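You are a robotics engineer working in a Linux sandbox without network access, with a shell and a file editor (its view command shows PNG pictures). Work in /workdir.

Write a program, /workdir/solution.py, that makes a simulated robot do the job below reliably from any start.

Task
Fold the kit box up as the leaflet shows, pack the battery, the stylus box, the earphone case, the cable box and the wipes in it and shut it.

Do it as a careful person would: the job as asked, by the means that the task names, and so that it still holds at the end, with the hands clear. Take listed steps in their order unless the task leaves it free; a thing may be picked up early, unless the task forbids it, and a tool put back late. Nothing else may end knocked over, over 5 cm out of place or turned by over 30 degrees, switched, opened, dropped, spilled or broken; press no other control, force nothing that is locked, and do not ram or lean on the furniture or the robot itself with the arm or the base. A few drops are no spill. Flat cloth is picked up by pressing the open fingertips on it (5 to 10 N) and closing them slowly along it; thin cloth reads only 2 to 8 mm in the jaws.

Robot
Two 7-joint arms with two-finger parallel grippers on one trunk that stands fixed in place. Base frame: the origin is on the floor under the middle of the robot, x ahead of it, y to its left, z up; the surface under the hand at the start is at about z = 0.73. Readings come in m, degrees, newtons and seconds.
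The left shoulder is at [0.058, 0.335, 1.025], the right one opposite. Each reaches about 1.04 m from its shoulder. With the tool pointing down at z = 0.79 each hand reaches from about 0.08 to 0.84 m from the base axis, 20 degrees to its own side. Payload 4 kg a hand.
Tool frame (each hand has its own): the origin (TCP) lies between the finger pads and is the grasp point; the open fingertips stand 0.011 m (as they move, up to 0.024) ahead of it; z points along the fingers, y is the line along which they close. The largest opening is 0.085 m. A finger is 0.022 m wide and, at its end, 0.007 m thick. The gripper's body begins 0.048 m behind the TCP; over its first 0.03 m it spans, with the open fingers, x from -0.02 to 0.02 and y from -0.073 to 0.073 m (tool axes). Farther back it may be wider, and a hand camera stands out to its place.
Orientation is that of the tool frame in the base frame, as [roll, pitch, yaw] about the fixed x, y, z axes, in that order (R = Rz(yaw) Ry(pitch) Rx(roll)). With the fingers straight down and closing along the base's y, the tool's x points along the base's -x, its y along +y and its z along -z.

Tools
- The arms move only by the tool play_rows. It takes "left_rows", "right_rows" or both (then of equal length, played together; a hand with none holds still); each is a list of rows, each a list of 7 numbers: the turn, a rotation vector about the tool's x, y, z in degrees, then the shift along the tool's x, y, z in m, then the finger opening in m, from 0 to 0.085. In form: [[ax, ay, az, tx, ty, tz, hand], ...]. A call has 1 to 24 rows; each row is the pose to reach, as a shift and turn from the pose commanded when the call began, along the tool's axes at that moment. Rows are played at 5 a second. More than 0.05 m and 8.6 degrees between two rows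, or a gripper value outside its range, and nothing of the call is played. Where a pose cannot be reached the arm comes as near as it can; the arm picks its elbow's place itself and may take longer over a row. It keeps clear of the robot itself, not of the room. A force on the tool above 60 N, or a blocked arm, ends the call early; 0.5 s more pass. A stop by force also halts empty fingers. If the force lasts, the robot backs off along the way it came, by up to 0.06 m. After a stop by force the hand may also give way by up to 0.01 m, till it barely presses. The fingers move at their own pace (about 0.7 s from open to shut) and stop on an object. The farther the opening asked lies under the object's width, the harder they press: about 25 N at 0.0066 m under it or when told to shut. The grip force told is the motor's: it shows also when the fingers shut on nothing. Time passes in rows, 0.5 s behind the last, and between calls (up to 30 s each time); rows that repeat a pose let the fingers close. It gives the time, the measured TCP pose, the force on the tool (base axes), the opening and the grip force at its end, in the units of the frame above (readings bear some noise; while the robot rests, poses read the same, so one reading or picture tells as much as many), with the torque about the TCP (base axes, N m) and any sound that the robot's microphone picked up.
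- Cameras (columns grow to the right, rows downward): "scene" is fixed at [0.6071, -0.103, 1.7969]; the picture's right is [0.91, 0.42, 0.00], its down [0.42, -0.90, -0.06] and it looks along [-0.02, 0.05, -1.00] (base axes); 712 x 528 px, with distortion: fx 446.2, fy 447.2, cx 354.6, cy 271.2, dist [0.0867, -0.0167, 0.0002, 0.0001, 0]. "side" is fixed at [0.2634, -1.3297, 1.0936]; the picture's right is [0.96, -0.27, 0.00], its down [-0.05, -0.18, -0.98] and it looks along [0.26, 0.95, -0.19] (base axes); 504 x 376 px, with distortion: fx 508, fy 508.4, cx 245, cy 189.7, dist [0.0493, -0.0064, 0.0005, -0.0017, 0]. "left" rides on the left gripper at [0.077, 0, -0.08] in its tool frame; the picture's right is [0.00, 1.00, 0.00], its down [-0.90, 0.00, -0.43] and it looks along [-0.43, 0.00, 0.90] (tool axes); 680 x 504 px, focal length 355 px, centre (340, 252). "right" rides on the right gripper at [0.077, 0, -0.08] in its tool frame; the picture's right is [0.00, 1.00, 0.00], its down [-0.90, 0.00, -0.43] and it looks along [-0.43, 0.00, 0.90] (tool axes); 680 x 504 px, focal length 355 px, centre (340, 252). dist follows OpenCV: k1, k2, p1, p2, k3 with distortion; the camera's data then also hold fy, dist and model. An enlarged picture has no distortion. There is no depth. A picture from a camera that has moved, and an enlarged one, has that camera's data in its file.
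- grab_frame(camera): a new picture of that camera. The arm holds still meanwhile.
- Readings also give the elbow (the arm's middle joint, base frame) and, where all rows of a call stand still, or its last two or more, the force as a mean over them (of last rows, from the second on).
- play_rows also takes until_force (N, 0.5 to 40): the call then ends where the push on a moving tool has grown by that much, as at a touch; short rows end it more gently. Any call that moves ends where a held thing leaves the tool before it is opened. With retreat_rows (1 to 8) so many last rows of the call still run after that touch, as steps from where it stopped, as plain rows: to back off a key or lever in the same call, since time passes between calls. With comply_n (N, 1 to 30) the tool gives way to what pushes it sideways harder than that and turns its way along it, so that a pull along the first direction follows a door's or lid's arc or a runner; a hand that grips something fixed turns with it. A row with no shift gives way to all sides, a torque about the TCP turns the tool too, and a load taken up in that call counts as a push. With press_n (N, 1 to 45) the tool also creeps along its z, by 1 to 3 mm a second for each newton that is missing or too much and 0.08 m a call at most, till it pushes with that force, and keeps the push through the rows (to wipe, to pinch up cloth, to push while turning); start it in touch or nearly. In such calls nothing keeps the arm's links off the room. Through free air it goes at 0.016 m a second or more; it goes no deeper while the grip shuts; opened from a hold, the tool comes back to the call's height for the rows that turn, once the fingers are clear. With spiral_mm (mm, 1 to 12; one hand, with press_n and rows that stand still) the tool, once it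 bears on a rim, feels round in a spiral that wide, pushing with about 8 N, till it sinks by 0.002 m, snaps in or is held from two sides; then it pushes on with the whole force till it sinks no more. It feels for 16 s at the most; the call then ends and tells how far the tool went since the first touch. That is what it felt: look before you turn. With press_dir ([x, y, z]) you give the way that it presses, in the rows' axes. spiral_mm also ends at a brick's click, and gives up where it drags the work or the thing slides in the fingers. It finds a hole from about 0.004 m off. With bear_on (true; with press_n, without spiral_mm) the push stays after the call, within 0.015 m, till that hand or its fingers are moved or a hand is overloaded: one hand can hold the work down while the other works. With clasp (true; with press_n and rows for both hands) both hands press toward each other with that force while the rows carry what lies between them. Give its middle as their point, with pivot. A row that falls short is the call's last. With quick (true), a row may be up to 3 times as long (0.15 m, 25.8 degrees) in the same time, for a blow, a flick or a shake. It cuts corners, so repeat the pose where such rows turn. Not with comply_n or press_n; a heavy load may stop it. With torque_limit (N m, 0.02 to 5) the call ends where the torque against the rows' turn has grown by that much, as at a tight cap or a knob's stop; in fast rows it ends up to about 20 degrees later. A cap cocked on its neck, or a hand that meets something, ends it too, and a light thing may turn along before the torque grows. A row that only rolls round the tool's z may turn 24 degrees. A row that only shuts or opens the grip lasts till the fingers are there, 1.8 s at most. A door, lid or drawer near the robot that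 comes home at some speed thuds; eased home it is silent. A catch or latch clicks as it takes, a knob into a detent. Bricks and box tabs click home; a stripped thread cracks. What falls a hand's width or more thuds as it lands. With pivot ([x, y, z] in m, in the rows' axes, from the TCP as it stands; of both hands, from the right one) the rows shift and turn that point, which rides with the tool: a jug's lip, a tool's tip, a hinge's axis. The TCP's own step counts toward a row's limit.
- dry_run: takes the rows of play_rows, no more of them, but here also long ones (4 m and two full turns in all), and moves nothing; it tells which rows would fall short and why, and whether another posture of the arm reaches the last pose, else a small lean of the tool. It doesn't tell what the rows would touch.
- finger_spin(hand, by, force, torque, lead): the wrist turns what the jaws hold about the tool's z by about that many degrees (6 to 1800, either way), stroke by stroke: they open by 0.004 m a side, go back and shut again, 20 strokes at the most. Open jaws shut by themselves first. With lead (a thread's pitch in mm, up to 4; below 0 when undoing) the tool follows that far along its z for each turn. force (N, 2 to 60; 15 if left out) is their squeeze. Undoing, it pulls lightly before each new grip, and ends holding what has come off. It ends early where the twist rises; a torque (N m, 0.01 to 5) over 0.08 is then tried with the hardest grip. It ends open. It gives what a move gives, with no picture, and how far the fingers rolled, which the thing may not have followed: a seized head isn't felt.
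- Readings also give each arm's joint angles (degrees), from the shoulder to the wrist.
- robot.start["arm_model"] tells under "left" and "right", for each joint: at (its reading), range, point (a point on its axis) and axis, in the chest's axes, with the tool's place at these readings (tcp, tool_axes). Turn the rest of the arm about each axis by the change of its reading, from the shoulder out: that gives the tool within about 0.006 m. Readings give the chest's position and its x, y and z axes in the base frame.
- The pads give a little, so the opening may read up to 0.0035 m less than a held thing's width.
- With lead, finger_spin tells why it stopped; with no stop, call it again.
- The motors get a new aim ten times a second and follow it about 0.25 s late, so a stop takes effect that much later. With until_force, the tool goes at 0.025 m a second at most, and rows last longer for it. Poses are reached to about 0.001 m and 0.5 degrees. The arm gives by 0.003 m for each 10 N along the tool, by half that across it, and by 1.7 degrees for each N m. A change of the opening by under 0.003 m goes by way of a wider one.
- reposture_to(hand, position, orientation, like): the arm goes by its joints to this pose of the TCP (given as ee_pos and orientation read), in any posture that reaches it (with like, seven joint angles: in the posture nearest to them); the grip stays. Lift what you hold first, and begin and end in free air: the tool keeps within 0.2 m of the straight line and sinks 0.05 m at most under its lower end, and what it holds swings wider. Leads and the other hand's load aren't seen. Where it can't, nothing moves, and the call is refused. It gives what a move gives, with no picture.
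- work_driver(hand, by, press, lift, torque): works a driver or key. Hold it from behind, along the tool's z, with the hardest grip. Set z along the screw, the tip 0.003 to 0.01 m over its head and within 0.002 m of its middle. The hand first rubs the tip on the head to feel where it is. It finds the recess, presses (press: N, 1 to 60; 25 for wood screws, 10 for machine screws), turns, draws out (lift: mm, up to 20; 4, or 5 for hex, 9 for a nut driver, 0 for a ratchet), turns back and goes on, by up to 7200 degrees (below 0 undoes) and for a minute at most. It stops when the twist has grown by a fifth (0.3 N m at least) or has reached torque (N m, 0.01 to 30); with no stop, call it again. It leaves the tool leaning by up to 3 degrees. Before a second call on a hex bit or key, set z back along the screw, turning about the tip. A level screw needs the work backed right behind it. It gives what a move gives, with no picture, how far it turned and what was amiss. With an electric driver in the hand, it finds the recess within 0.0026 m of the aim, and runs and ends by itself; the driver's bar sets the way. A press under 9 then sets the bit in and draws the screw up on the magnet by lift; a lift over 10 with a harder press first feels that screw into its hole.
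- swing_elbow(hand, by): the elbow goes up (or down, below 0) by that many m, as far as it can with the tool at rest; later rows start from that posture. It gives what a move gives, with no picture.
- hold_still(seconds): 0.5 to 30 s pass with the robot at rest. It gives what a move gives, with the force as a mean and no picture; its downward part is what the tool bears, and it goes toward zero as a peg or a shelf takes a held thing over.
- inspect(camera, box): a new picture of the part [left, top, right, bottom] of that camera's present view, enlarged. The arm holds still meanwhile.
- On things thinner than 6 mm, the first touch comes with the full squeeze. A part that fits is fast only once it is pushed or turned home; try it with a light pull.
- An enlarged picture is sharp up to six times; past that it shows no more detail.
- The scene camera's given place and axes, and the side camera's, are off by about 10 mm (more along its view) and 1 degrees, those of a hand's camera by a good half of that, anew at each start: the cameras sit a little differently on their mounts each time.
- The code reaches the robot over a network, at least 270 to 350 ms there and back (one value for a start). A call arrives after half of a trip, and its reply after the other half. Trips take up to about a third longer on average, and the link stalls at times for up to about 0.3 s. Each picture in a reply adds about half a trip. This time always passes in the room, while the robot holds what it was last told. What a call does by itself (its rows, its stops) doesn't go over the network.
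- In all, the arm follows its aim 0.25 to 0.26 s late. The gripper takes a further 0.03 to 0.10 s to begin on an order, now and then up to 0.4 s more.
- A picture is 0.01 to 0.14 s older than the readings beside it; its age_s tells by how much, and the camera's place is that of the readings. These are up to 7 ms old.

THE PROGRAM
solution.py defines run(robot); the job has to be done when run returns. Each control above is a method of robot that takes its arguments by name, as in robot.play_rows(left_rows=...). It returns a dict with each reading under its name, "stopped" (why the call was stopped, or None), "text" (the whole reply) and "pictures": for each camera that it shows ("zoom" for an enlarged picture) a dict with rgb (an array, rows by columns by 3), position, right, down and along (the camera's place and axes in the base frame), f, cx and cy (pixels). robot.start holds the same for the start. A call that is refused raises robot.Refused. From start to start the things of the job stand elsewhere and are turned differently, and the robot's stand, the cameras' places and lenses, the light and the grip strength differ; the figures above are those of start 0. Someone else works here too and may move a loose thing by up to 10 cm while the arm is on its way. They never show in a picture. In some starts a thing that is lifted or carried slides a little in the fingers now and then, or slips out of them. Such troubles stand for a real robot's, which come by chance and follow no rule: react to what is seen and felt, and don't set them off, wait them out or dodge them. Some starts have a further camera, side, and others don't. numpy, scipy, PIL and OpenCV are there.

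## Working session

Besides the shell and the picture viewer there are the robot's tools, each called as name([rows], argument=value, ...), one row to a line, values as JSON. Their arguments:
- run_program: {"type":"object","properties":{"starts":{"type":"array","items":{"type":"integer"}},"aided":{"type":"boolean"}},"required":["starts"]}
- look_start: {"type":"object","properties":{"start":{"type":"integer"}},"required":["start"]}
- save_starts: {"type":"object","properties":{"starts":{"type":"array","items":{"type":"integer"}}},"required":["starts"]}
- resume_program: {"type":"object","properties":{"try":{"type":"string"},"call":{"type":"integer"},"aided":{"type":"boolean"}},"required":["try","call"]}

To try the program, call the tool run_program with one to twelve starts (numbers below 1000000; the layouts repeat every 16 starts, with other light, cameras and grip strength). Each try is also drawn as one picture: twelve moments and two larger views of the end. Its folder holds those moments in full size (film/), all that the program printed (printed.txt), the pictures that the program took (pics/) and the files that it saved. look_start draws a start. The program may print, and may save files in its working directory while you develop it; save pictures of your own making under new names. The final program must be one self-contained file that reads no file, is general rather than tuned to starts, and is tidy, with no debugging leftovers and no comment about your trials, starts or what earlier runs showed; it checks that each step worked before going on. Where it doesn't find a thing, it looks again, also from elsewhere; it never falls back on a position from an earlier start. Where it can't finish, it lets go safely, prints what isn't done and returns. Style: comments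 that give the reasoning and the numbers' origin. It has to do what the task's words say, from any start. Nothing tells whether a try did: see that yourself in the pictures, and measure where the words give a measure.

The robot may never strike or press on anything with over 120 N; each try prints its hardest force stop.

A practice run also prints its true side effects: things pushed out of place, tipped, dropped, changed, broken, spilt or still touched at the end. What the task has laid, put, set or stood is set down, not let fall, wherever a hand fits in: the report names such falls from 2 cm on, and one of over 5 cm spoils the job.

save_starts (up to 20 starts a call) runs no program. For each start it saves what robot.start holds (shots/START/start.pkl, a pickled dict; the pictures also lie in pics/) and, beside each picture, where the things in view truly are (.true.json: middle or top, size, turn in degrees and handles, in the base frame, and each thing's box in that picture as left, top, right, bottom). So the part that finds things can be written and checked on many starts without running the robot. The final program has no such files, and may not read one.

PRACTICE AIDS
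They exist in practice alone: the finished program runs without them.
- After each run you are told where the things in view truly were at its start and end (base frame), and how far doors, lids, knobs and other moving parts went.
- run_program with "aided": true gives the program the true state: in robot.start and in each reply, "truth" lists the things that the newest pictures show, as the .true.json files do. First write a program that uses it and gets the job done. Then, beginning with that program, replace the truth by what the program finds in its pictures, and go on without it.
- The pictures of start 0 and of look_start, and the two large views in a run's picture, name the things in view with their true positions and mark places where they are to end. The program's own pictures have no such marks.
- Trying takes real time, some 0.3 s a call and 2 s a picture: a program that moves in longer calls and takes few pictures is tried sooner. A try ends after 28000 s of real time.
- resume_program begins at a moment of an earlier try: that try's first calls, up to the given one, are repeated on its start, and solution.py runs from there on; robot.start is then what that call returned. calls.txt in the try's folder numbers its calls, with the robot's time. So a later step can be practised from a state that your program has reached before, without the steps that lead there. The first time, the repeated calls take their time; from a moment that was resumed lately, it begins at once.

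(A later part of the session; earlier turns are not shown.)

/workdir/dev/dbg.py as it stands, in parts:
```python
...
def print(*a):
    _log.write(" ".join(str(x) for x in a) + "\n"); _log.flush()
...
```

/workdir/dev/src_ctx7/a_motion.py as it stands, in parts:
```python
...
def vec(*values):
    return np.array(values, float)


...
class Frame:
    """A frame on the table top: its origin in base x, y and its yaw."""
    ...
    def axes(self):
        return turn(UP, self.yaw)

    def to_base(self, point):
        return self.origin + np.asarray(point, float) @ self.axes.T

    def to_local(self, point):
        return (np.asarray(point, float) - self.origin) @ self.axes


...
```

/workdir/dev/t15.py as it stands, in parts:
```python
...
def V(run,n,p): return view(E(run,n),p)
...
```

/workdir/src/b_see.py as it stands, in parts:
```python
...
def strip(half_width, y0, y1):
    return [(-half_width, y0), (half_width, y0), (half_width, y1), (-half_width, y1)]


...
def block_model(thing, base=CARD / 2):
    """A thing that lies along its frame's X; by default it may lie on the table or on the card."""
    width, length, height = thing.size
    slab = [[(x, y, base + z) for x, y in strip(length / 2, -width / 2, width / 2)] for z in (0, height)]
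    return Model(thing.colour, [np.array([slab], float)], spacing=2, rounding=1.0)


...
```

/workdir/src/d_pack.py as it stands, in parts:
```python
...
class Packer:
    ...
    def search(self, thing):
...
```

```bash
cd /workdir; sed -n 1,270p src/c_fold.py
```

```text
# The shut fingers are 12 mm thick and 22 mm wide at their end.
FACE = 6.0
# Where the left hand works the front wall: far enough from the middle to leave room for the right hand.
ROLL_X = -65.0
# Moment per mm of crease (N mm/mm): a peak as it breaks, at 15 to 20 degrees, then a plateau.
PEAK, PLATEAU = 1.45, 0.8


class Flap(namedtuple("Flap", "point inward height width")):
    """A flat flap: the place on its crease where it is worked, the way it folds, and its size."""

    def at(self, inward, z):
        return vec(*self.point, z) + self.n * inward

    @property
    def n(self):
        return vec(*self.inward, 0)

    def along(self, angle):
        """From the crease to the free edge, with the flap folded by `angle`."""
        return -self.n * cos(angle) + UP * sin(angle)

    def back(self, angle):
        """The normal of its outer face."""
        return -self.n * sin(angle) - UP * cos(angle)


class Folder:
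    """Folds the blank: one hand pins it to the table, the other works."""

    def __init__(self, arms, eyes):
        self.arms, self.eyes = arms, eyes
        self.box, self.table_edge, self.folds = None, None, {}
        self.holder, self.anchor, self.pressure = None, None, 0.0

    def search(self):
        """Looks for the box all over the table, with the hands out of the scene camera's way."""
        model, view = box_model(self.folds), self.eyes.view("scene")
        score, box = view.search(model, vec(500, -120), vec(280, 330), range(-48, 49, 3))
        self.box, support = self.eyes.fit(model, box, [view], (12, 5, 3))
        note("search", score, support)
        if score < 0.3 or support < 15:
            raise Trouble("the box cannot be seen")
        return view

    def survey(self):
        """Finds the blank and the table's edge, and calibrates the cameras: each hand's sees half of the blank or more."""
        self.arms.home(420)
        for height in (280, 240, 320):
            whole = self.search()
            x, y = self.box.origin[:2]
            self.arms.move(BASE, {"left": [To((x, y + 250, height))], "right": [To((x, y - 300, height))]})
            views = [self.eyes.view(camera) for camera in Eyes.CAMERAS]
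            self.box = self.eyes.calibrate(box_model({}), self.box, views)
            check(self, "found"); note(np.round(self.eyes.mounts.ravel(), 1))
            if self.eyes.mounts.any():
                self.table_edge = self.eyes.table_edge([self.eyes.view("scene", whole.picture), *views], self.box)
                check(self, "edge")
                return
            self.arms.park()
        raise Trouble("the cameras do not agree on the blank")

    def measure(self, strict=True):
        """Corrects the box's pose from the three cameras. Returns False if it is not near where it was.

        A true fit rests on 80 mm of edge or more and has no card outside its outline. A false one rests
        on 70 mm at the most, and a tenth or more of the band round it is card.
        """
        views = [self.eyes.close_up(self.box.to_base((0, -60, 0))[:2], 300), self.eyes.view("left"), self.eyes.view("right")]
        model, before = box_model(self.folds), self.box
        self.box, support = self.eyes.fit(model, before, views, (14, 6, 3), calibrate=not self.folds)
        note("measure", support, views[0].spill(model, self.box), *before.to_local(self.box.origin)[:2], self.box.yaw - before.yaw)
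        check(self, "measured")
        if support < (30 + 500 * views[0].spill(model, self.box) if strict else 15):
            self.arms.park()
            self.search()
            return False
        return np.linalg.norm(self.box.origin - before.origin) + 3 * abs(self.box.yaw - before.yaw) < 20

    def look_from(self, **poses):
        """Brings the hands to poses over the box and measures it; if it has moved, they follow it and look again."""
        for attempt in range(5):
            self.arms.move(self.box, {hand: [pose] for hand, pose in poses.items()})
            if self.measure(strict=attempt < 2):
                return
        raise Trouble("the box cannot be measured")

    def go(self, hand, *way, touching=False, **options):
        """Moves one hand. The holder renews its pressure and leans against the worker's push meanwhile."""
        ways, in_touch = {hand: way}, [hand] if touching else []
        if self.holder not in (None, hand):
            tip = self.tip(self.holder)
            ways[self.holder] = [STAY if point.tip is None else To(tip, load=self.brace(point.load)) for point in way]
            in_touch.append(self.holder)
        done = self.arms.move(self.box, ways, touching=in_touch, **options)
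        self.follow()
        return done

    def brace(self, load):
        """Pad on card holds 0.5 of the pressure and card on table 0.38; each takes about half the push."""
        push = -0.55 * np.asarray(load, float) * (1, 1, 0)
        return UP * self.pressure + push * min(1.0, 0.42 * self.pressure / max(np.linalg.norm(push), 1e-6))

    def both(self, left, right, **options):
        return self.arms.move(self.box, {"left": left, "right": right}, **options)

    def tip(self, hand):
        return self.box.to_local(self.arms.tip(hand))

    def force(self, hand):
        return self.arms.force(hand) @ self.box.axes

    def follow(self):
        """The pads grip the card better than the table does, so the blank goes where the holder goes."""
        if self.holder:
            tip = self.arms.tip(self.holder)
            self.box.origin[:2] += (tip - self.anchor)[:2]
            self.anchor = tip

    def leaning(self, hand, x, y, toward):
        """An attitude that bears on both pads and leans as far as it takes to reach the point."""
        for lean in range(28, 50):
            attitude = pointing(toward - 180, lean, toward)
            wrist = self.box.to_base((x, y, 40)) - 333 * self.box.axes @ attitude[:, 2]
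            if np.linalg.norm(wrist - SHOULDER[hand]) < 700:
                break
        return attitude

    def press(self, force):
        """Sets the holder's pressure, as far as the arm can bear it without counting as blocked."""
        self.pressure = min(force, 26 / self.arms.give(self.holder, self.anchor)[2, 2])

    def pin(self, hand, x, y, force, attitude=None):
        self.go(hand, To((x, y, 70), attitude, 0), To((x, y, 12)), To((x, y, CARD)))
        self.holder, self.anchor = hand, self.arms.tip(hand)
        self.go(hand, To((x, y, CARD), load=UP * 0.7 * force), STAY, step=7)
        self.press(force)
        show(self, hand, "pin")

    def unpin(self, height=80):
        hand = self.holder
        tip = self.tip(hand)
        self.go(hand, To(tip, load=UP * 3), step=9, touching=True)
        self.holder = None
        self.go(hand, To(tip + UP * 10), To((*tip[:2], height)))

    def pry(self, hand, flap):
        """Raises a flat flap by pushing on its cut edge and carrying the edge up by friction.

        Pad on edge holds half of the push, so the push is kept near three times the force that breaks
        the crease. Returns False if the fingertips did not find the edge.
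        """
        n, need = flap.n, PEAK * flap.width / flap.height
        self.press((6 + 2.1 * need) / 0.88 + need + 3)
        push = min(6 + 2.1 * need, 0.8 * self.pressure)
        edge = flap.at(-flap.height - FACE, 0)
        out = edge - n * 8
        # A lean for reach lifts one corner of the pad. If that one led, it would ride over the card, so the hand turns a little.
        square = self.box.axes.T @ self.arms.wanted[hand]
        fingers = lean_for_reach(hand, self.box.to_base(edge), self.arms.wanted[hand])[:, 2] @ self.box.axes
        self.go(hand, To(out + UP * 8, turn(UP, np.clip(60 * fingers @ np.cross(UP, n), -3, 3)) @ square))
        self.go(hand, To(out, load=UP * 7), To(edge, load=UP * 8 - n * 2), To(edge, load=UP * 10 - n * 0.85 * push), STAY, step=5)
        show(self, hand, "half")
        # The forces now felt set the push exactly and ease the fingertips off the table; the edge may start to rise.
        self.go(hand, To(self.tip(hand) * (1, 1, 0), load=UP * 8 - n * push), STAY, step=5, touching=True)
        show(self, hand, "edge")
        tip, felt = self.tip(hand), self.force(hand)
        # Fingertips that slide on the table or on top of the card meet no more than friction.
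        if -felt @ n - 0.5 * felt[2] < 0.3 * push:
            self.go(hand, To(tip + UP * 8 - n * 5), To(out + UP * 30, square), step=15)
            return False
        self.box.origin += self.box.axes @ n * ((tip - edge) @ n)
        edge, arc = self.tip(hand) * (1, 1, 0), []
        for angle, share in ((0, -0.4), (3, 0.4), (7, 0.7), (12, 0.9), (18, 1), (25, 0.95), (33, 0.8), (42, 0.7), (51, 0.6), (60, 0.6)):
            load = flap.along(angle) * push * min(1, 1.5 - angle / 65) + flap.back(angle) * need * share
            if flap.height * sin(angle) > tip[2] - 1:
                arc.append(To(edge + (n + flap.along(angle)) * flap.height, load=load))
        self.go(hand, *arc, step=8, touching=True)
        show(self, hand, "arc")
        tip = self.tip(hand)
        self.go(hand, To(tip - n * 8), To((*(out - n * 5)[:2], tip[2]), square), step=15)
        return True

    def crease(self, hand, flap, end, press, passes):
        """Pushes a raised flap over to `end`; it springs back to about 0.55 of that, more with each pass."""
        radius = flap.height - 14
        force = PLATEAU * flap.width / radius

        def on(angle, load):
            corner = flap.at(0, CARD / 2) + flap.along(angle) * radius + flap.back(angle) * CARD / 2
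            return To(corner - flap.n * FACE, load=flap.back(angle) * load)

        way = [To(flap.at(-flap.height - 19, 25)), To(flap.at(-flap.height - 19, 2))]
        for angle in (25, 45, 65, 88):
            tip = flap.at(-flap.height * cos(angle) - 10, 2.5 + 0.75 * flap.height * (sin(angle) - sin(25)))
            way.append(To(tip, load=flap.back(angle) * force * 0.6 * (angle > 25)))
        over = [on(angle, force) for angle in np.linspace(105, end, 2 + int(end - 105) // 16)]
        over += [on(end, force + press)] + [STAY] * 3
        self.go(hand, *way, *over, step=14)
        show(self, hand, "crease")
        again = ([on(min(end - 15, 140), 1), on(105, 0)] + over[1:]) * (passes - 1)
        self.go(hand, *again, on(min(end - 15, 140), 1), on(100, 0), To(flap.at(-28, radius + 6)), To(flap.at(-28, 70)), step=16)

    def stands(self, hand, flap):
        """Whether the hand's camera sees the table where the outer third of the flap lay."""
        spots = self.box.to_base([flap.at(-share * flap.height, 0) + np.cross(UP, flap.n) * aside
                                  for share in (0.65, 0.75, 0.85) for aside in range(-25, 26, 5)])
        card = np.nan_to_num(self.eyes.view(hand).likeness(spots[:, :2], CARD_COLOUR)).mean()
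        note("stands", card)
        return card < 0.4

    def fold_flap(self, hand, heading, flap, spot, toward, end, press=0.0, passes=1):
        """Folds a flap with one hand while the other, leaning `toward`, pins the blank at `spot` and stays there."""
        holder = OTHER[hand]
        for attempt in range(4):
            attitude = self.leaning(holder, *spot, toward)
            self.look_from(**{holder: To((spot[0] + 40 * cos(toward), spot[1] + 40 * sin(toward), 100), attitude, 0),
                              hand: To(flap.at(-flap.height - 14, 100), pointing(heading), 0)})
            self.pin(holder, *spot, 22, attitude)
            # A flap that an earlier attempt left half raised offers no edge, but can be pushed over.
            if self.pry(hand, flap) or attempt:
                self.crease(hand, flap, end, press, passes)
                if self.stands(hand, flap):
                    return
            self.arms.rise(hand, 100)
            self.unpin(100)
        raise Trouble("a flap could not be folded up")

    def fold_ear(self, hand, side, end, shift=0.0):
        """Squeezes an ear flat against its side wall, from where it springs back to square.

        The push starts low and far out on the ear, or the wall would give instead of the ear's crease. Then one
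        finger carries the ear round while the other backs the wall. With the wall in the jaws, the blank
        can be slid away from the robot by `shift`.
        """
        low = 21 if end > 0 else 14

        def at(inward, past, z=low, opening=None):
            return To((side * (HALF_X - inward), end * (EAR_Y + past), z), opening=opening)

        self.go(hand, at(-40, 42, 70, 0), at(-40, 42))
        self.go(hand, at(-14, 42), at(2, 38), at(14, 29, 21), at(0, 24, 22, 48), STAY, at(0, -20, 24), To(opening=24),
                at(1.5, -20, 24, 3), STAY, STAY, step=15)
        show(self, hand, "squeeze"); see(self, "squeeze")
        if abs(shift) > 3:
            self.unpin()
            self.go(hand, To(self.tip(hand) + vec(shift, 0, 0) @ self.box.axes), STAY, step=15, touching=True)
            self.box.origin[0] += shift
        self.go(hand, To(opening=24), at(0, -20, 24, 48), at(0, 24, 24), at(0, 24, 70), step=20)

    def near_side_spot(self):
        """Where along the near side to pry, and how much table lies in front of its edge there.

        The fingertips need 18 mm of table; short of that the middle is best, or else farther from the shoulder.
        """
        def margin(y):
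            return self.box.to_base((-HALF_X - WALL, y, 0))[0] - self.table_edge

        def cost(y):
            span = np.linalg.norm((self.box.to_base((-175, y, 0)) - SHOULDER["right"])[:2])
            return 20 * max(0, 18 - margin(y)) + 2 * max(0, 262 - span) + abs(y)

        y = min(range(-45, 46, 5), key=cost)
        return y, margin(y)

    def raise_sides(self):
        """The side that has room to be pried goes first; the blank is then slid to make room for the other."""
        self.look_from(left=To((0, 90, 190), pointing(-90), 0), right=To((0, -200, 190), pointing(90), 0))
```

```bash
cd /workdir; sed -n 270,520p src/c_fold.py; cat dev/t16.py dev/t17.py dev/mk
```

```text
        self.look_from(left=To((0, 90, 190), pointing(-90), 0), right=To((0, -200, 190), pointing(90), 0))
        first = -1 if self.near_side_spot()[1] > 22 else 1
        for side in (first, -first):
            x, y = -40 * side, self.near_side_spot()[0] if side < 0 else 0
            self.fold_flap("right", 90, Flap((side * HALF_X, y), (-side, 0), WALL, 2 * HALF_Y), (x, y), 90, 148, press=13, passes=3)
            see(self, "side")
            self.press(20)
            self.fold_ear("right", side, 1)
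            if side != first:
                shift = 0
            elif side < 0:
                shift = min(0, self.table_edge + 176 - self.box.origin[0])
            else:
                shift = max(0, 34 - self.near_side_spot()[1])
            self.fold_ear("right", side, -1, shift)
            self.folds.update({("side", side): (83, 6), ("front ear", side): (97, 10), ("back ear", side): (97, 10)})
            see(self, "ear")
            if self.holder:
                self.unpin()
            self.both([To((x, 150, 100))], [To((110 * side, -130, 100))])

    def raise_front(self):
        """The inner wall is folded up first; it is then the handle by which the front wall is raised."""
        hand = "left"
        crest = WALL + WALL_TOP
        self.look_from(left=To((0, 170, 100), pointing(-180)), right=To((0, -130, 100)))
        # A thing may lie right at the blank's edge. Coming off the card, the fingers edge it aside rather than land on it.
        self.go(hand, To((0, 160, 40)), To((0, 160, 10)), To((0, 194, 10)), To((0, 188, 40)), step=15)
        self.fold_flap(hand, -180, Flap((0, HALF_Y + crest - 3), (0, -1), INNER + 3, 2 * HALF_X), (0, -50), -90, 122)
        self.go(hand, To((0, 135, 66), opening=60), STAY, STAY)
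        self.go(hand, To((0, 133, 18)), To((0, 131, 18), opening=30), To((0, HALF_Y + crest, 18), opening=0), STAY, STAY,
                step=30)
        show(self, hand, "pinch")
        self.go(hand, *[To((0, HALF_Y + crest * cos(a), 18 + crest * sin(a)), load=(0, 7 * sin(a), -7 * cos(a)))
                        for a in range(10, 91, 10)], STAY, step=20)
        show(self, hand, "up"); see(self, "up")
        self.go(hand, To((0, 88, 68)), To((0, 98, 70), opening=44), To((0, 108, 110)))

    def roll_front(self):
        """One finger rolls the inner wall over and down while the other backs the front wall; then they close on it."""
        def lead(y, z, opening=36, load=(0, 0, 0)):
            return To((ROLL_X, y + opening / 2, z), opening=opening, load=load)

        self.go("left", lead(146, 110), lead(146, 62), lead(106, 68), lead(86, 76, load=(0, 3, 0)), step=30)
        self.go("left", lead(68, 76, load=(0, 4, 2)), lead(58, 67, load=(0, 4, 4)), lead(53, 55, load=(0, 2, 6)),
                lead(52, 43, load=(0, 0, 11)), STAY, step=8)
        show(self, "left", "over")
        self.go("left", lead(48, 40, 31, (0, 0, 10)), lead(48, 33, 31, (0, 0, 14)), STAY, step=5)
        show(self, "left", "half")
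        self.go("left", lead(56, 28, 23, (0, 0, 12)), STAY, lead(63, 23, 16, (0, 0, 7)), STAY, step=5)
        show(self, "left", "most")
        self.go("left", lead(70, 22, 5), STAY, STAY, step=5)
        show(self, "left", "shut")
        see(self, "rolled")

    def flatten_front(self):
        """The right jaws reach below the rolled wall's free edge; from there they have the leverage to press it flat."""
        def straddle(outer, z, opening):
            return To((-ROLL_X, outer - opening / 2, z), pointing(0), opening)

        self.go("right", To((-ROLL_X, 0, 80), pointing(0), 56), straddle(86, 80, 56), straddle(86, 50, 56))
        self.go("right", straddle(86, 9, 56), step=20)
        self.go("right", straddle(83, 9, 44), straddle(82, 9, 30), straddle(81, 9, 16), straddle(74, 9, 0), STAY, STAY, step=8)
        show(self, "right", "flat"); show(self, "left", "   "); see(self, "flat")
        self.go("left", To(opening=20), STAY, To((ROLL_X, 73, 14)), To(opening=0), STAY, STAY, step=15)
        show(self, "right", "both"); show(self, "left", "   "); see(self, "both")
        middle = self.tip("right")[1]
        self.go("right", To(opening=30), STAY, To((-ROLL_X, middle, 75)), To((-ROLL_X, middle - 20, 80), pointing(90, 12, -90), 0))
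        return middle

    def lock_front(self, middle):
        """Presses on the wall's top, which lies at Y = `middle`, till its two tabs click; that takes about 45 N.

        The top still slopes, so a push inward adds to the moment that levels it. The left jaws ease their grip,
        to let the inner wall slide, and draw it down.
        """
        top = vec(-ROLL_X, middle - 1, 48)
        self.both([To(opening=6)], [To(top + UP * 20), To(top + UP * 6), To(top, load=UP * 15), STAY], step=15)
        show(self, "right", "on"); show(self, "left", "   ")
        for force in (44, 50, 53):
            if self.arms.clicks >= 2 or self.tip("right")[2] < 35:
                break
            self.both([To(self.tip("left") - UP * 2, load=UP * 12), STAY, STAY, STAY],
                      [To(self.tip("right") - UP * 2, load=(0, 9, force)), STAY, STAY, STAY], step=5, touching=SHOULDER, bend=45)
            show(self, "right", "top"); show(self, "left", "   "); see(self, "top")
        self.both([To(self.tip("left"))], [To(top + UP * 6), To(top + UP * 60)], step=12)
        see(self, "locked")

    def close_front(self):
        """Rolls the front wall over the ears and locks it; without both clicks it is flattened and pressed anew."""
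        self.roll_front()
        self.unpin()
        for _ in range(4):
            self.lock_front(self.flatten_front())
            if self.arms.clicks >= 2:
                self.folds.update({"front wall": (89, 1), "wall top": (91, 0), "inner wall": (90, 0)})
                for side in (1, -1):
                    self.folds.update({("side", side): (90, 1), ("front ear", side): (90, 0)})
                return
        raise Trouble("the front wall's tabs did not click home")

    def slide(self, place):
        """Slides the box to a new place by its front wall."""
        grip = To((ROLL_X, 73, 22), pointing(-180))
        self.go("left", grip, To(opening=0), STAY)
        self.box = place
        self.go("left", grip, STAY, step=15)
        self.go("left", To(opening=34), To((ROLL_X, 73, 100)), To((0, 60, 110), pointing(-110)))

    def square_up(self):
        """Both wings need table beside them, short of the leaflet, and the left hand has to reach the lid."""
        self.go("right", To((60, -120, 110)), To((0, -250, 110), pointing(90)))
        front = self.box.to_base((0, HALF_Y, 0))[1] + max(0, 45 - abs(self.box.yaw))
        self.slide(Frame(np.clip(480, self.table_edge + 191, self.table_edge + 223), front - HALF_Y, 0))

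    def azimuth(self, hand, x, y):
        """The way for the hand to lean over a point of the box: toward its shoulder, but not over the near wing."""
        out = self.box.to_local(SHOULDER[hand])[:2] - (x, y)
        return min(115, math.degrees(math.atan2(out[1], out[0])))

    def crease_lid_flaps(self):
        """Wings and tuck flap are creased while the table backs the lid.

        Laid right over, the wings spring back to square. The tuck flap is left short of that: the lid has no catch,
        and only the flap's push on the front wall keeps it shut.
        """
        for side in (1, -1):
            if side < 0 and self.box.origin[0] < 450:
                # The near wing would lie too close under the right shoulder; the far one no longer needs room.
                self.go("left", To((ROLL_X, 73, 100), pointing(-180), 34))
                self.slide(Frame(self.table_edge + 256, self.box.origin[1], 0))
            spot = (-45 * side, -180)
            self.fold_flap("right", 90, Flap((side * LID_X, -200), (-side, 0), WING, 130), spot, self.azimuth("left", *spot),
                           170, press=12, passes=2)
            self.folds["wing", side] = (96, 4)
            see(self, "wing", at=(0, -130, 20))
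            self.unpin(100)
            self.both([To((0, -40, 110))], [To((110 * side, -290, 100))])
        self.fold_flap("right", 0, Flap((0, LID_END), (0, 1), TUCK, 210), (-10, -172), self.azimuth("left", -10, -172), 105)
        self.folds["tuck flap"] = (60, 6)
        see(self, "flap", at=(0, -130, 20))
        self.unpin(100)

    def behind_lid(self, angle, offset):
        """Back wall and lid go up as one panel; this is a point `offset` behind its far corner and 20 mm lower."""
        return vec(0, -HALF_Y - PANEL * cos(angle) - offset, PANEL * sin(angle) - 20)

    def raise_back(self):
        """Lifting the lid by a wing breaks the back wall's crease and leaves room for the fingers behind it.

        A crease gives at once when it is bent back, so the jaws hold the wing a little past square.
        """
        def hold(angle, above=0.0, opening=None):
            lift = turn((-1, 0, 0), angle)
            attitude = lift @ turn((0, -1, 0), 10) @ pointing(90, 22, -90)
            tip = vec(0, -HALF_Y, 0) + lift @ vec(LID_X - 3.5, -135, 19 + above)
            return To(tip - UP * lowest_corner(attitude, 3), attitude, opening)

        def push(angle, offset=8.0):
            """The fingers lean away, so that they bear on the lid's corner and clear the flap that sticks out there."""
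            return To(self.behind_lid(angle, offset), pointing(90, 25, -90), 0, (0, -1.5, 0))

        self.both([To((-40, 0, 110), pointing(-180, 24, 90), 0)], [To((100, -280, 100))])
        self.look_from(left=To((-40, 0, 110)), right=hold(0, 60, 34))
        self.pin("left", -40, 0, 24)
        self.go("right", hold(0), To(opening=0), STAY, step=30)
        show(self, "right", "pinch")
        self.go("right", *[hold(angle) for angle in range(7, 50, 7)], STAY, step=20)
        show(self, "right", "lifted"); see(self, "lifted", at=(0, -130, 20))
        self.go("right", To(opening=34), To((100, -180, 170)), To((0, -310, 150), pointing(90, 25, -90), 0))
        see(self, "let go", at=(0, -130, 20))
        self.go("right", push(12, 35))
        self.go("right", *[push(angle) for angle in np.linspace(12, 94, 8)], STAY, STAY, step=20)
        show(self, "right", "back"); see(self, "back", at=(0, -130, 20))
        self.go("right", *[push(angle, 15) for angle in (75, 60, 45)], To((0, -290, 120)), To((0, -300, 240), pointing(0)), step=30)
        self.unpin(120)
        self.folds.update({"back wall": (38, 8), "lid": (3, 6)})
        see(self, "rest", at=(0, -130, 20))

    def lower_lid(self):
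        """The right jaws cup back wall and lid; the left fingers back the light box, then tuck the flap in."""
        hinge = vec(0, -HALF_Y, WALL + CARD / 2)

        def jaws(front, lean, load=(0, 0, 0)):
            """The open right hand, with the inner edge of its front fingertip at `front`."""
            attitude = pointing(0, lean, -90)
            middle = front - 42.5 * vec(0, cos(lean), sin(lean))
            return To(middle - UP * lowest_corner(attitude, 85), attitude, 85, load)

        def behind(angle, clear=0.0):
            return jaws(self.behind_lid(angle, 12.5 + clear) + UP * 5, 10)

        def on(elevation, radius, lean):
            out = CARD / 2 + 9 * max(0, sin(elevation - lean))
            return jaws(hinge + turn((1, 0, 0), elevation) @ vec(0, radius, out), lean, 2 * vec(0, -sin(elevation), cos(elevation)))

        def cup(elevation, load, gap=0.0):
            lean = elevation + 6.5
            return jaws(vec(0, -HALF_Y - CARD / 2 - gap, 38) + 85 * vec(0, cos(lean), sin(lean)), lean, load)

        def tuck(elevation, angle, radius=24, force=0.0):
            """The left fingertips' upper edge on the flap, which hangs `angle` forward of plumb."""
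            edge = hinge + turn((1, 0, 0), elevation) @ vec(0, PANEL - WALL, 0) + turn((1, 0, 0), angle) @ vec(0, CARD / 2, -radius)
            return To(edge + (0, 9.5, -11), load=force * vec(0, cos(angle), sin(angle)))

        self.arms.travel("left", self.box, (0, 130, 110), 90, 30, 90, 60)
        self.arms.travel("right", self.box, (0, -320, 240), 0)
        self.look_from(left=To((0, 130, 110)), right=jaws(vec(0, -280, 220), 10))
        self.both([To((0, 105, 28)), To((0, 88, 26))], [behind(30, 30)])
        self.go("right", *[behind(angle) for angle in (35, 50, 65, 80, 92)], on(80, 127, 12), on(70, 118, 16), on(58, 105, 22),
                on(46, 90, 28), on(36, 76, 32), cup(28, (0, -1, 2), 9), step=15)
        show(self, "right", "cup"); show(self, "left", "   "); see(self, "cup")
        self.go("right", cup(26, (0, -5, 2)), STAY, step=6)
        show(self, "right", "clamp"); show(self, "left", "   "); see(self, "clamp")
        self.go("left", To((0, 125, 30)), To((0, 125, 85)))
        self.both([tuck(20, 75, 30), tuck(20, 50), tuck(20, 35, force=3), tuck(20, 20, force=5), tuck(20, 5, force=6), STAY],
                  [cup(20, (0, -1, 2)), STAY, cup(20, (0, -2, 2)), cup(20, (0, -4, 3)), cup(20, (0, -5, 3)), STAY], step=8)
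        show(self, "right", "tuck"); show(self, "left", "   "); see(self, "tuck"); see(self, "tuck", cam="left")
        self.both([tuck(15, 3, 23, 6), tuck(10, 0, 13, 6), STAY], [cup(15, (0, -5, 4)), cup(10, (0, -5, 5)), STAY], step=5)
        show(self, "right", "in"); show(self, "left", "   "); see(self, "in")
        self.go("left", To((0, 100, 55)), To((0, 110, 30)), To((0, 88, 26)), step=20)
        see(self, "in")
        self.go("right", cup(5, (0, -3, 5)), cup(0, (0, -4, 6)), cup(-2, (0, -5, 12)), STAY, STAY, step=5)
        show(self, "right", "home"); show(self, "left", "   "); see(self, "home")
        self.go("right", cup(0, (0, -2, 0)), cup(3, (0, 0, 0), 5), STAY, step=4)
        show(self, "right", "off"); see(self, "off")
        self.both([To((0, 120, 32)), To((0, 140, 120))], [jaws(vec(0, -40, 100), 10), jaws(vec(0, -200, 230), 10)])
        see(self, "end"); see(self, "end", cam="left")

    def is_shut(self):
        """Seen at a slant from behind, a lid that gapes by 10 mm stands out 14 mm past the shut box's outline."""
        self.arms.travel("right", self.box, (0, -130, 220), -75, 35, -75)
        self.go("right", To((0, -120, 160)))
        views = [self.eyes.close_up(self.box.origin[:2], 300), self.eyes.view("left"), self.eyes.view("right")]
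        self.go("right", To((0, -130, 220)))
        model = box_model({**self.folds, "back wall": (89, 1), "lid": (92, 2), "tuck flap": (87, 0),
                           ("back ear", 1): (93, 0), ("back ear", -1): (93, 0)})
        box, support = self.eyes.fit(model, self.box, views, (14, 6, 3))
        note("shut", support, *[view.spill(model, box) for view in views], *self.box.to_local(box.origin)[:2])
        return max(view.spill(model, box) for view in views) < 0.06

    def shut_lid(self):
        for _ in range(3):
            self.lower_lid()
            if self.is_shut():
                return
            self.folds.update({"back wall": (65, 25), "lid": (55, 35)})
        raise Trouble("the lid does not stay shut")
from t15 import *
import copy, types
def px(v,P):
    x,y,z=((P-v.position)@v.axes.T).T; x,y=x/z,y/z; k1,k2=v.picture.get('dist',np.zeros(5))[:2]; r=x*x+y*y; s=1+k1*r+k2*r*r
    return np.c_[v.picture['f']*x*s+v.picture['cx'],v.picture.get('fy',v.picture['f'])*y*s+v.picture['cy']]
res=[]; last=[]
note=lambda *a:last.append(a)
import S; S.note=note
for c in cases:
    if c['pose'] is None or hash((c['n'],int(c['run'])))%2!=int(sys.argv[1]) or (len(sys.argv)>2 and c['name'][0] not in sys.argv[2]): continue
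    v=V(c['run'],c['n'],c['pic']); t=TH[c['name']]; f=Frame(*c['pose']); box=Frame(*c['box'])
    p=Packer(types.SimpleNamespace(arms=None,eyes=E(c['run'],c['n']),box=box,table_edge=c['edge']))
    mid,span=(vec(c['edge']+205,box.origin[1]+200),(205,360)) if 'over' in c['tag'] else (f.origin[:2]+(5,-7),(130,130))
    last.clear(); g=p.find(t,v,mid,span); a=last[-1][1:] if last else (0,0,0)
    err=(np.linalg.norm(g.origin-f.origin),abs((g.yaw-f.yaw+90)%180-90)) if g else (99,99)
    w,l,h=t.size; u=copy.copy(v); m=np.zeros(v.rgb.shape[:2],np.uint8)
    cv2.fillConvexPoly(m,cv2.convexHull(px(v,f.to_base([(x*(l/2+6),y*(w/2+6),z) for x in(-1,1) for y in(-1,1) for z in(0,h+4)])).astype(np.int32)),255)
    u.rgb=v.rgb.copy(); u.rgb[m>0]=v.grey*((.62,.5,.38) if 'box' in c['tag'] else 1)
    last.clear(); g=p.find(t,u,mid,span); b=last[-1][1:] if last else (0,0,0)
    res.append((c['name'],c['tag'],c['run'],c['n'],*a,*err,*b,g is not None))
pickle.dump(res,open('/tmp/r%s.pkl'%sys.argv[1],'wb'))
import pickle,numpy as np
R=pickle.load(open('/tmp/r0.pkl','rb'))+pickle.load(open('/tmp/r1.pkl','rb'))
for name in sorted({r[0] for r in R}):
    for tag in ('over','table','box','overbox'):
        X=np.array([r[4:] for r in R if r[:2]==(name,tag)],float)
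        print('%-14s%-8s n%d score %.2f/%.2f sup %.0f spill %.2f err %.1f/%.1f yaw %.1f | false max %.2f found %d'%(name,tag,len(X),X[:,0].min(),np.median(X[:,0]),X[:,1].min(),X[:,2].max(),np.median(X[:,3]),X[:,3].max(),X[:,4].max(),X[:,5].max(),X[:,8].sum()))
for r in R:
    if r[7]>9 or r[12] or r[4]<.5: print(r[:4],np.round(r[4:],2).tolist())
#!/bin/bash
cd /workdir; cat src/*.py dev/dbg.py dev/$1.py > solution.py; python3 -c "import ast;ast.parse(open('solution.py').read())"; date
```

```bash
cd /workdir/dev; cat t15.py mkset.py | head -80; cat S.py 2>/dev/null | head -20; export OMP_NUM_THREADS=1; (python3 t16.py 0 & python3 t16.py 1; wait); python3 t17.py
```

```text
from t8 import *
from functools import lru_cache
cases=pickle.load(open('/workdir/dev/cases.pkl','rb')); TH={t.name:t for t in THINGS}
@lru_cache(4)
def E(run,n): return eyes(n,'pack_the_things',run)[0]
@lru_cache(4)
def V(run,n,p): return view(E(run,n),p)
if __name__=='__main__':
    im=np.full((900,1400,3),255,np.uint8); col={'battery':(0,0,255),'stylus box':(255,0,0),'earphone case':(120,120,120),'cable box':(220,170,0),'wipes':(0,160,140)}
    px=lambda t:(int(450+t[0]*350),int(400-t[1]*350)); W=[]
    for c in cases:
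        if c['pose'] is None: continue
        v=V(c['run'],c['n'],c['pic']); t=TH[c['name']]; f=Frame(*c['pose']); w,l,h=t.size
        g=np.array([(x*l*.36,y*w*.33,h) for x in np.linspace(-1,1,7) for y in np.linspace(-1,1,5)])
        tint,light=v.tint(v.cast(f.to_base(g)))
        for a in tint[~np.isnan(light)]: cv2.circle(im,px(a),1,col[t.name],-1)
        if t.colour==WHITE:
            W.append((c['tag'],c['n'],np.nanmedian(light),*np.nanmedian(tint,axis=0)))
        if c['tag'] in('box','overbox'):
            b=Frame(*c['box']); tint,light=v.tint(v.cast(b.to_base(np.array([(x,-68,3) for x in range(-50,51,10)]+[(x,66,3) for x in range(-40,41,20)]))))
            for a in tint[~np.isnan(light)]: cv2.circle(im,px(a),1,(120,60,0),-1)
    for k in np.arange(-1,2.1,.5): cv2.putText(im,'%.1f'%k,px((k,0)),0,.4,(0,0,0)); cv2.putText(im,'%.1f'%k,px((0,k)),0,.4,(0,0,0))
    cv2.imwrite('/workdir/tmp.png',im[:,:1150,::-1])
    for tag in ('over','table','box','overbox'): print(tag,' '.join('%.2f(%.2f,%.2f)'%w[2:] for w in W if w[0]==tag))
from t8 import *
import os, re, layouts
os.chdir('/workdir'); L={n:layouts.layout(n) for n in range(16)}
cases=[]
for d in sorted(glob.glob('runs/03[248]_*')+glob.glob('runs/04[2-9]_*')+glob.glob('runs/05*')):
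    if not os.path.exists(d+'/stage_pack_the_things.pkl') or not os.path.exists(d+'/pics/000_scene.png'): continue
    run,n=d[5:8],int(d.split('start')[1]); st=pickle.load(open(d+'/stage_pack_the_things.pkl','rb'))
    log=open(d+'/log.txt').read().split('== pack')[1].split('== shut')[0]
    P=pics(n,run); k=[p[:-4].split('_')[-1] for p in P]
    # the pack stage begins with zoom, zoom, left, right after the 'rest' zoom
    idx=[i for i in range(len(P)-4) if k[i:i+4]==['zoom','zoom','left','right'] and k[i+4] in('left','right')]
    nb=len(re.findall('# measure',open(d+'/log.txt').read().split('== pack')[0]))
    tri=[i for i in range(len(P)-2) if k[i:i+3]==['zoom','left','right']]
    i=tri[nb]-1
    m=re.search(r'measured err.* at \[ *([-\d.]+) +([-\d.]+) *\] ([-\d.]+)',log); box=Frame(*map(float,m.groups()))
    T=L[n%16][4]; at={t.name:(*(1000*np.array(T[t.name]['centre'][:2])),T[t.name]['yaw']+90) for t in THINGS if t.name in T}
    add=lambda p,t,pose,tag:cases.append(dict(run=run,n=n,pic=p,name=t,pose=pose,tag=tag,edge=st['edge'],box=(*box.origin[:2],box.yaw)))
    for t in at: add(P[i],t,at[t],'over')
    j=i+4; groups=log.split('# plan ')[1:]; ok=True
    for t,g in zip(THINGS,groups):
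        if not g.startswith(t.name) or 'held' not in g or 'down' not in g: ok=False; break
        place=(*box.to_base((*t.place,0))[:2],box.yaw+t.lengthwise)
        if t.name in at: add(P[j],t.name,at[t.name],'table')
        add(P[j+1],t.name,None,'held'); add(P[j+2],t.name,place,'box'); j+=3
        if 'lies' not in g: ok=False
        if not ok:
            if k[j]=='zoom': add(P[j],t.name,place,'overbox')
            break
    if ok and len(groups)>=5 and j<len(P) and k[j]=='zoom':
        for t in THINGS: add(P[j],t.name,(*box.to_base((*t.place,0))[:2],box.yaw+t.lengthwise),'overbox')
pickle.dump(cases,open('dev/cases.pkl','wb'))
import collections; print(collections.Counter(c['tag'] for c in cases), len({(c['run'],c['n']) for c in cases}))
import sys, pickle, json, glob, time
sys.path.insert(0,'/workdir/dev')
for _f in sorted(glob.glob('/workdir/src/[a-e]_*.py')): exec(compile(open(_f).read(), _f, 'exec'))
import vis
note=lambda *a:None
np.set_printoptions(precision=1, suppress=True, linewidth=200)
def shot(n):
    s=pickle.load(open(f'/workdir/shots/{n}/start.pkl','rb')); T={}
    for f in glob.glob(f'/workdir/shots/{n}/pics/*.true.json'):
        d=json.load(open(f))
        for t in (d if isinstance(d,list) else d.get('things',d)): T[t['name']]=t
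    return s,T
def pic(path):
    d=vis.load(path)
    if 'dist' in d: d['dist']=np.array(d['dist'])
    return d
def flat(view, frame, xr, yr, res=0.5, colour='rgb'):
    Y,X=np.meshgrid(np.arange(yr[1],yr[0],-res),np.arange(xr[1],xr[0],-res))
    spots=frame.to_base(np.stack([X,Y,0*X],-1))[...,:2]
    if colour=='rgb': im=np.nan_to_num(view.read(spots)).astype(np.uint8)
battery       over     n24 score 0.85/0.89 sup 53 spill 0.00 err 0.9/2.2 yaw 0.9 | false max 0.71 found 3
battery       table    n23 score 0.82/0.85 sup 50 spill 0.00 err 2.9/5.2 yaw 1.2 | false max 0.00 found 0
battery       box      n23 score 0.70/0.81 sup 43 spill 0.00 err 1.6/4.9 yaw 0.9 | false max 0.00 found 0
battery       overbox  n18 score 0.81/0.85 sup 32 spill 0.00 err 3.7/7.7 yaw 0.9 | false max 0.66 found 1
cable box     over     n24 score 0.97/0.98 sup 61 spill 0.01 err 1.1/2.6 yaw 0.7 | false max 0.26 found 0
cable box     table    n16 score 0.83/0.97 sup 39 spill 0.00 err 1.7/2.8 yaw 0.8 | false max 0.00 found 0
cable box     box      n16 score 0.71/0.78 sup 28 spill 0.24 err 2.3/99.0 yaw 99.0 | false max 0.26 found 0
cable box     overbox  n15 score 0.67/0.78 sup 46 spill 0.21 err 2.5/99.0 yaw 99.0 | false max 0.26 found 0
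earphone case over     n24 score 0.76/0.82 sup 28 spill 0.00 err 1.1/15.4 yaw 7.7 | false max 0.68 found 2
earphone case table    n17 score 0.64/0.74 sup 57 spill 0.05 err 2.4/15.5 yaw 7.5 | false max 0.34 found 0
earphone case box      n17 score 0.82/0.88 sup 36 spill 0.00 err 3.2/6.3 yaw 1.3 | false max 0.55 found 3
earphone case overbox  n16 score 0.82/0.88 sup 38 spill 0.00 err 2.5/9.0 yaw 1.4 | false max 0.65 found 0
stylus box    over     n24 score 0.75/0.82 sup 19 spill 0.00 err 1.0/2.2 yaw 0.5 | false max 0.00 found 0
stylus box    table    n18 score 0.77/0.83 sup 18 spill 0.00 err 1.3/3.9 yaw 0.6 | false max 0.00 found 0
stylus box    box      n18 score 0.63/0.72 sup 24 spill 0.01 err 1.5/3.4 yaw 0.5 | false max 0.00 found 0
stylus box    overbox  n16 score 0.73/0.81 sup -0 spill 0.01 err 2.7/6.0 yaw 0.4 | false max 0.00 found 0
wipes         over     n24 score 0.75/0.81 sup 46 spill 0.00 err 1.1/13.0 yaw 9.5 | false max 0.00 found 0
wipes         table    n15 score 0.59/0.84 sup 42 spill 0.00 err 1.4/13.1 yaw 9.7 | false max 0.00 found 0
wipes         box      n15 score 0.78/0.81 sup 31 spill 0.00 err 1.5/4.3 yaw 0.7 | false max 0.00 found 0
wipes         overbox  n15 score 0.72/0.79 sup 53 spill 0.00 err 2.5/4.7 yaw 1.1 | false max 0.00 found 0
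('battery', 'over', '034', 16) [0.91, 52.8, 0.0, 0.37, 0.86, 0.42, -0.0, 0.2, 1.0]
('earphone case', 'box', '034', 16) [0.86, 55.14, 0.0, 1.89, 0.06, 0.49, 2.69, 0.18, 1.0]
('cable box', 'box', '034', 16) [0.73, 48.8, 0.22, 99.0, 99.0, 0.0, 0.0, 0.0, 0.0]
('earphone case', 'box', '034', 26) [0.89, 45.86, 0.0, 1.87, 0.13, 0.55, 4.5, 0.14, 1.0]
('cable box', 'overbox', '034', 26) [0.72, 60.32, 0.21, 99.0, 99.0, 0.0, 0.0, 0.0, 0.0]
('wipes', 'over', '038', 30) [0.81, 48.1, 0.0, 13.02, 9.48, 0.0, 0.0, 0.0, 0.0]
('cable box', 'box', '038', 30) [0.74, 36.92, 0.22, 99.0, 99.0, 0.0, 0.0, 0.0, 0.0]
('wipes', 'table', '038', 30) [0.59, 41.97, 0.0, 13.14, 9.71, 0.0, 0.0, 0.0, 0.0]
('earphone case', 'box', '042', 122) [0.88, 60.2, 0.0, 3.54, 0.93, 0.51, 6.12, 0.11, 1.0]
('cable box', 'box', '042', 19) [0.71, 29.56, 0.23, 99.0, 99.0, 0.0, 0.0, 0.0, 0.0]
('cable box', 'box', '042', 22) [0.73, 29.96, 0.22, 99.0, 99.0, 0.0, 0.0, 0.0, 0.0]
('earphone case', 'over', '034', 21) [0.88, 85.24, 0.0, 0.86, 0.26, 0.61, 21.25, 0.18, 1.0]
('cable box', 'box', '038', 18) [0.73, 32.49, 0.24, 99.0, 99.0, 0.0, 0.0, 0.0, 0.0]
('battery', 'overbox', '038', 31) [0.81, 75.68, 0.0, 3.86, 0.36, 0.56, 7.2, 0.0, 1.0]
('earphone case', 'overbox', '038', 31) [0.84, 49.09, 0.0, 9.02, 1.2, 0.54, 36.3, 0.35, 0.0]
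('battery', 'over', '042', 124) [0.88, 71.89, 0.0, 0.89, 0.06, 0.68, 32.5, 0.16, 1.0]
('battery', 'over', '042', 20) [0.89, 57.36, 0.0, 2.21, 0.25, 0.71, 36.83, 0.08, 1.0]
('earphone case', 'over', '042', 21) [0.88, 85.17, 0.0, 0.98, 0.5, 0.61, 21.16, 0.17, 1.0]
('earphone case', 'over', '042', 27) [0.78, 61.13, 0.0, 15.36, 7.73, 0.59, 8.76, 0.28, 0.0]
('earphone case', 'table', '042', 27) [0.84, 64.47, 0.02, 15.54, 7.54, 0.0, 0.0, 0.0, 0.0]
```

```bash
cd /workdir/dev; cat > t18.py <<'E'
from t15 import *
import copy, types
def px(v,P):
    x,y,z=((P-v.position)@v.axes.T).T; x,y=x/z,y/z; k1,k2=v.picture.get('dist',np.zeros(5))[:2]; r=x*x+y*y; s=1+k1*r+k2*r*r
    return np.c_[v.picture['f']*x*s+v.picture['cx'],v.picture.get('fy',v.picture['f'])*y*s+v.picture['cy']]
ims=[]
for c in cases:
    if c['tag']!='over' : continue
    box=Frame(*c['box']); f=Frame(*c['pose'])
    if (c['run'],c['n'],c['name']) not in (('042',20,'battery'),('042',21,'earphone case'),('042',27,'earphone case'),('042',124,'battery')): continue
    v=V(c['run'],c['n'],c['pic']); t=TH[c['name']]; v.box=box
    w,l,h=t.size; u=copy.copy(v); m=np.zeros(v.rgb.shape[:2],np.uint8)
    cv2.fillConvexPoly(m,cv2.convexHull(px(v,f.to_base([(x*(l/2+6),y*(w/2+6),z) for x in(-1,1) for y in(-1,1) for z in(0,h+4)])).astype(np.int32)),255)
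    u.rgb=v.rgb.copy(); u.rgb[m>0]=v.grey
    s,g=u.search(block_model(t),vec(c['edge']+212,box.origin[1]+200),(192,360),range(0,180,12))
    im=np.ascontiguousarray(v.rgb.astype(np.uint8)); cv2.polylines(im,[px(v,g.to_base([(x,y,0) for x,y in strip(l/2,-w/2,w/2)])).astype(np.int32)],True,(255,0,255),1)
    print(c['n'],s,box.to_local(g.origin),g.origin[0]-c['edge']); ims.append(cv2.resize(im,(620,560)))
cv2.imwrite('/workdir/tmp.png',np.vstack([np.hstack(ims[:2]),np.hstack(ims[2:4])])[...,::-1])
Y=[(c['n']%16,round(Frame(*c['box']).to_local(Frame(*c['pose']).origin)[1]),round(c['pose'][0]-c['edge'])) for c in cases if c['tag']=='over']
print(sorted(y for _,y,_ in Y)[:5],sorted(y for _,y,_ in Y)[-8:],sorted(x for _,_,x in Y)[:5],sorted(x for _,_,x in Y)[-8:])
E
python3 t18.py
```

```text
124 0.8133062 [102.  509.4   0. ] 281.6
20 0.7022662 [ 83.7 520.    0. ] 299.0
21 0.3224306 [210.7 477.3   0. ] 403.1
27 0.3201511 [186.3 453.9   0. ] 403.09999999999997
[125, 133, 137, 140, 166] [348, 353, 359, 362, 362, 363, 363, 374] [29, 30, 35, 36, 39] [360, 362, 363, 365, 366, 369, 369, 388]
```

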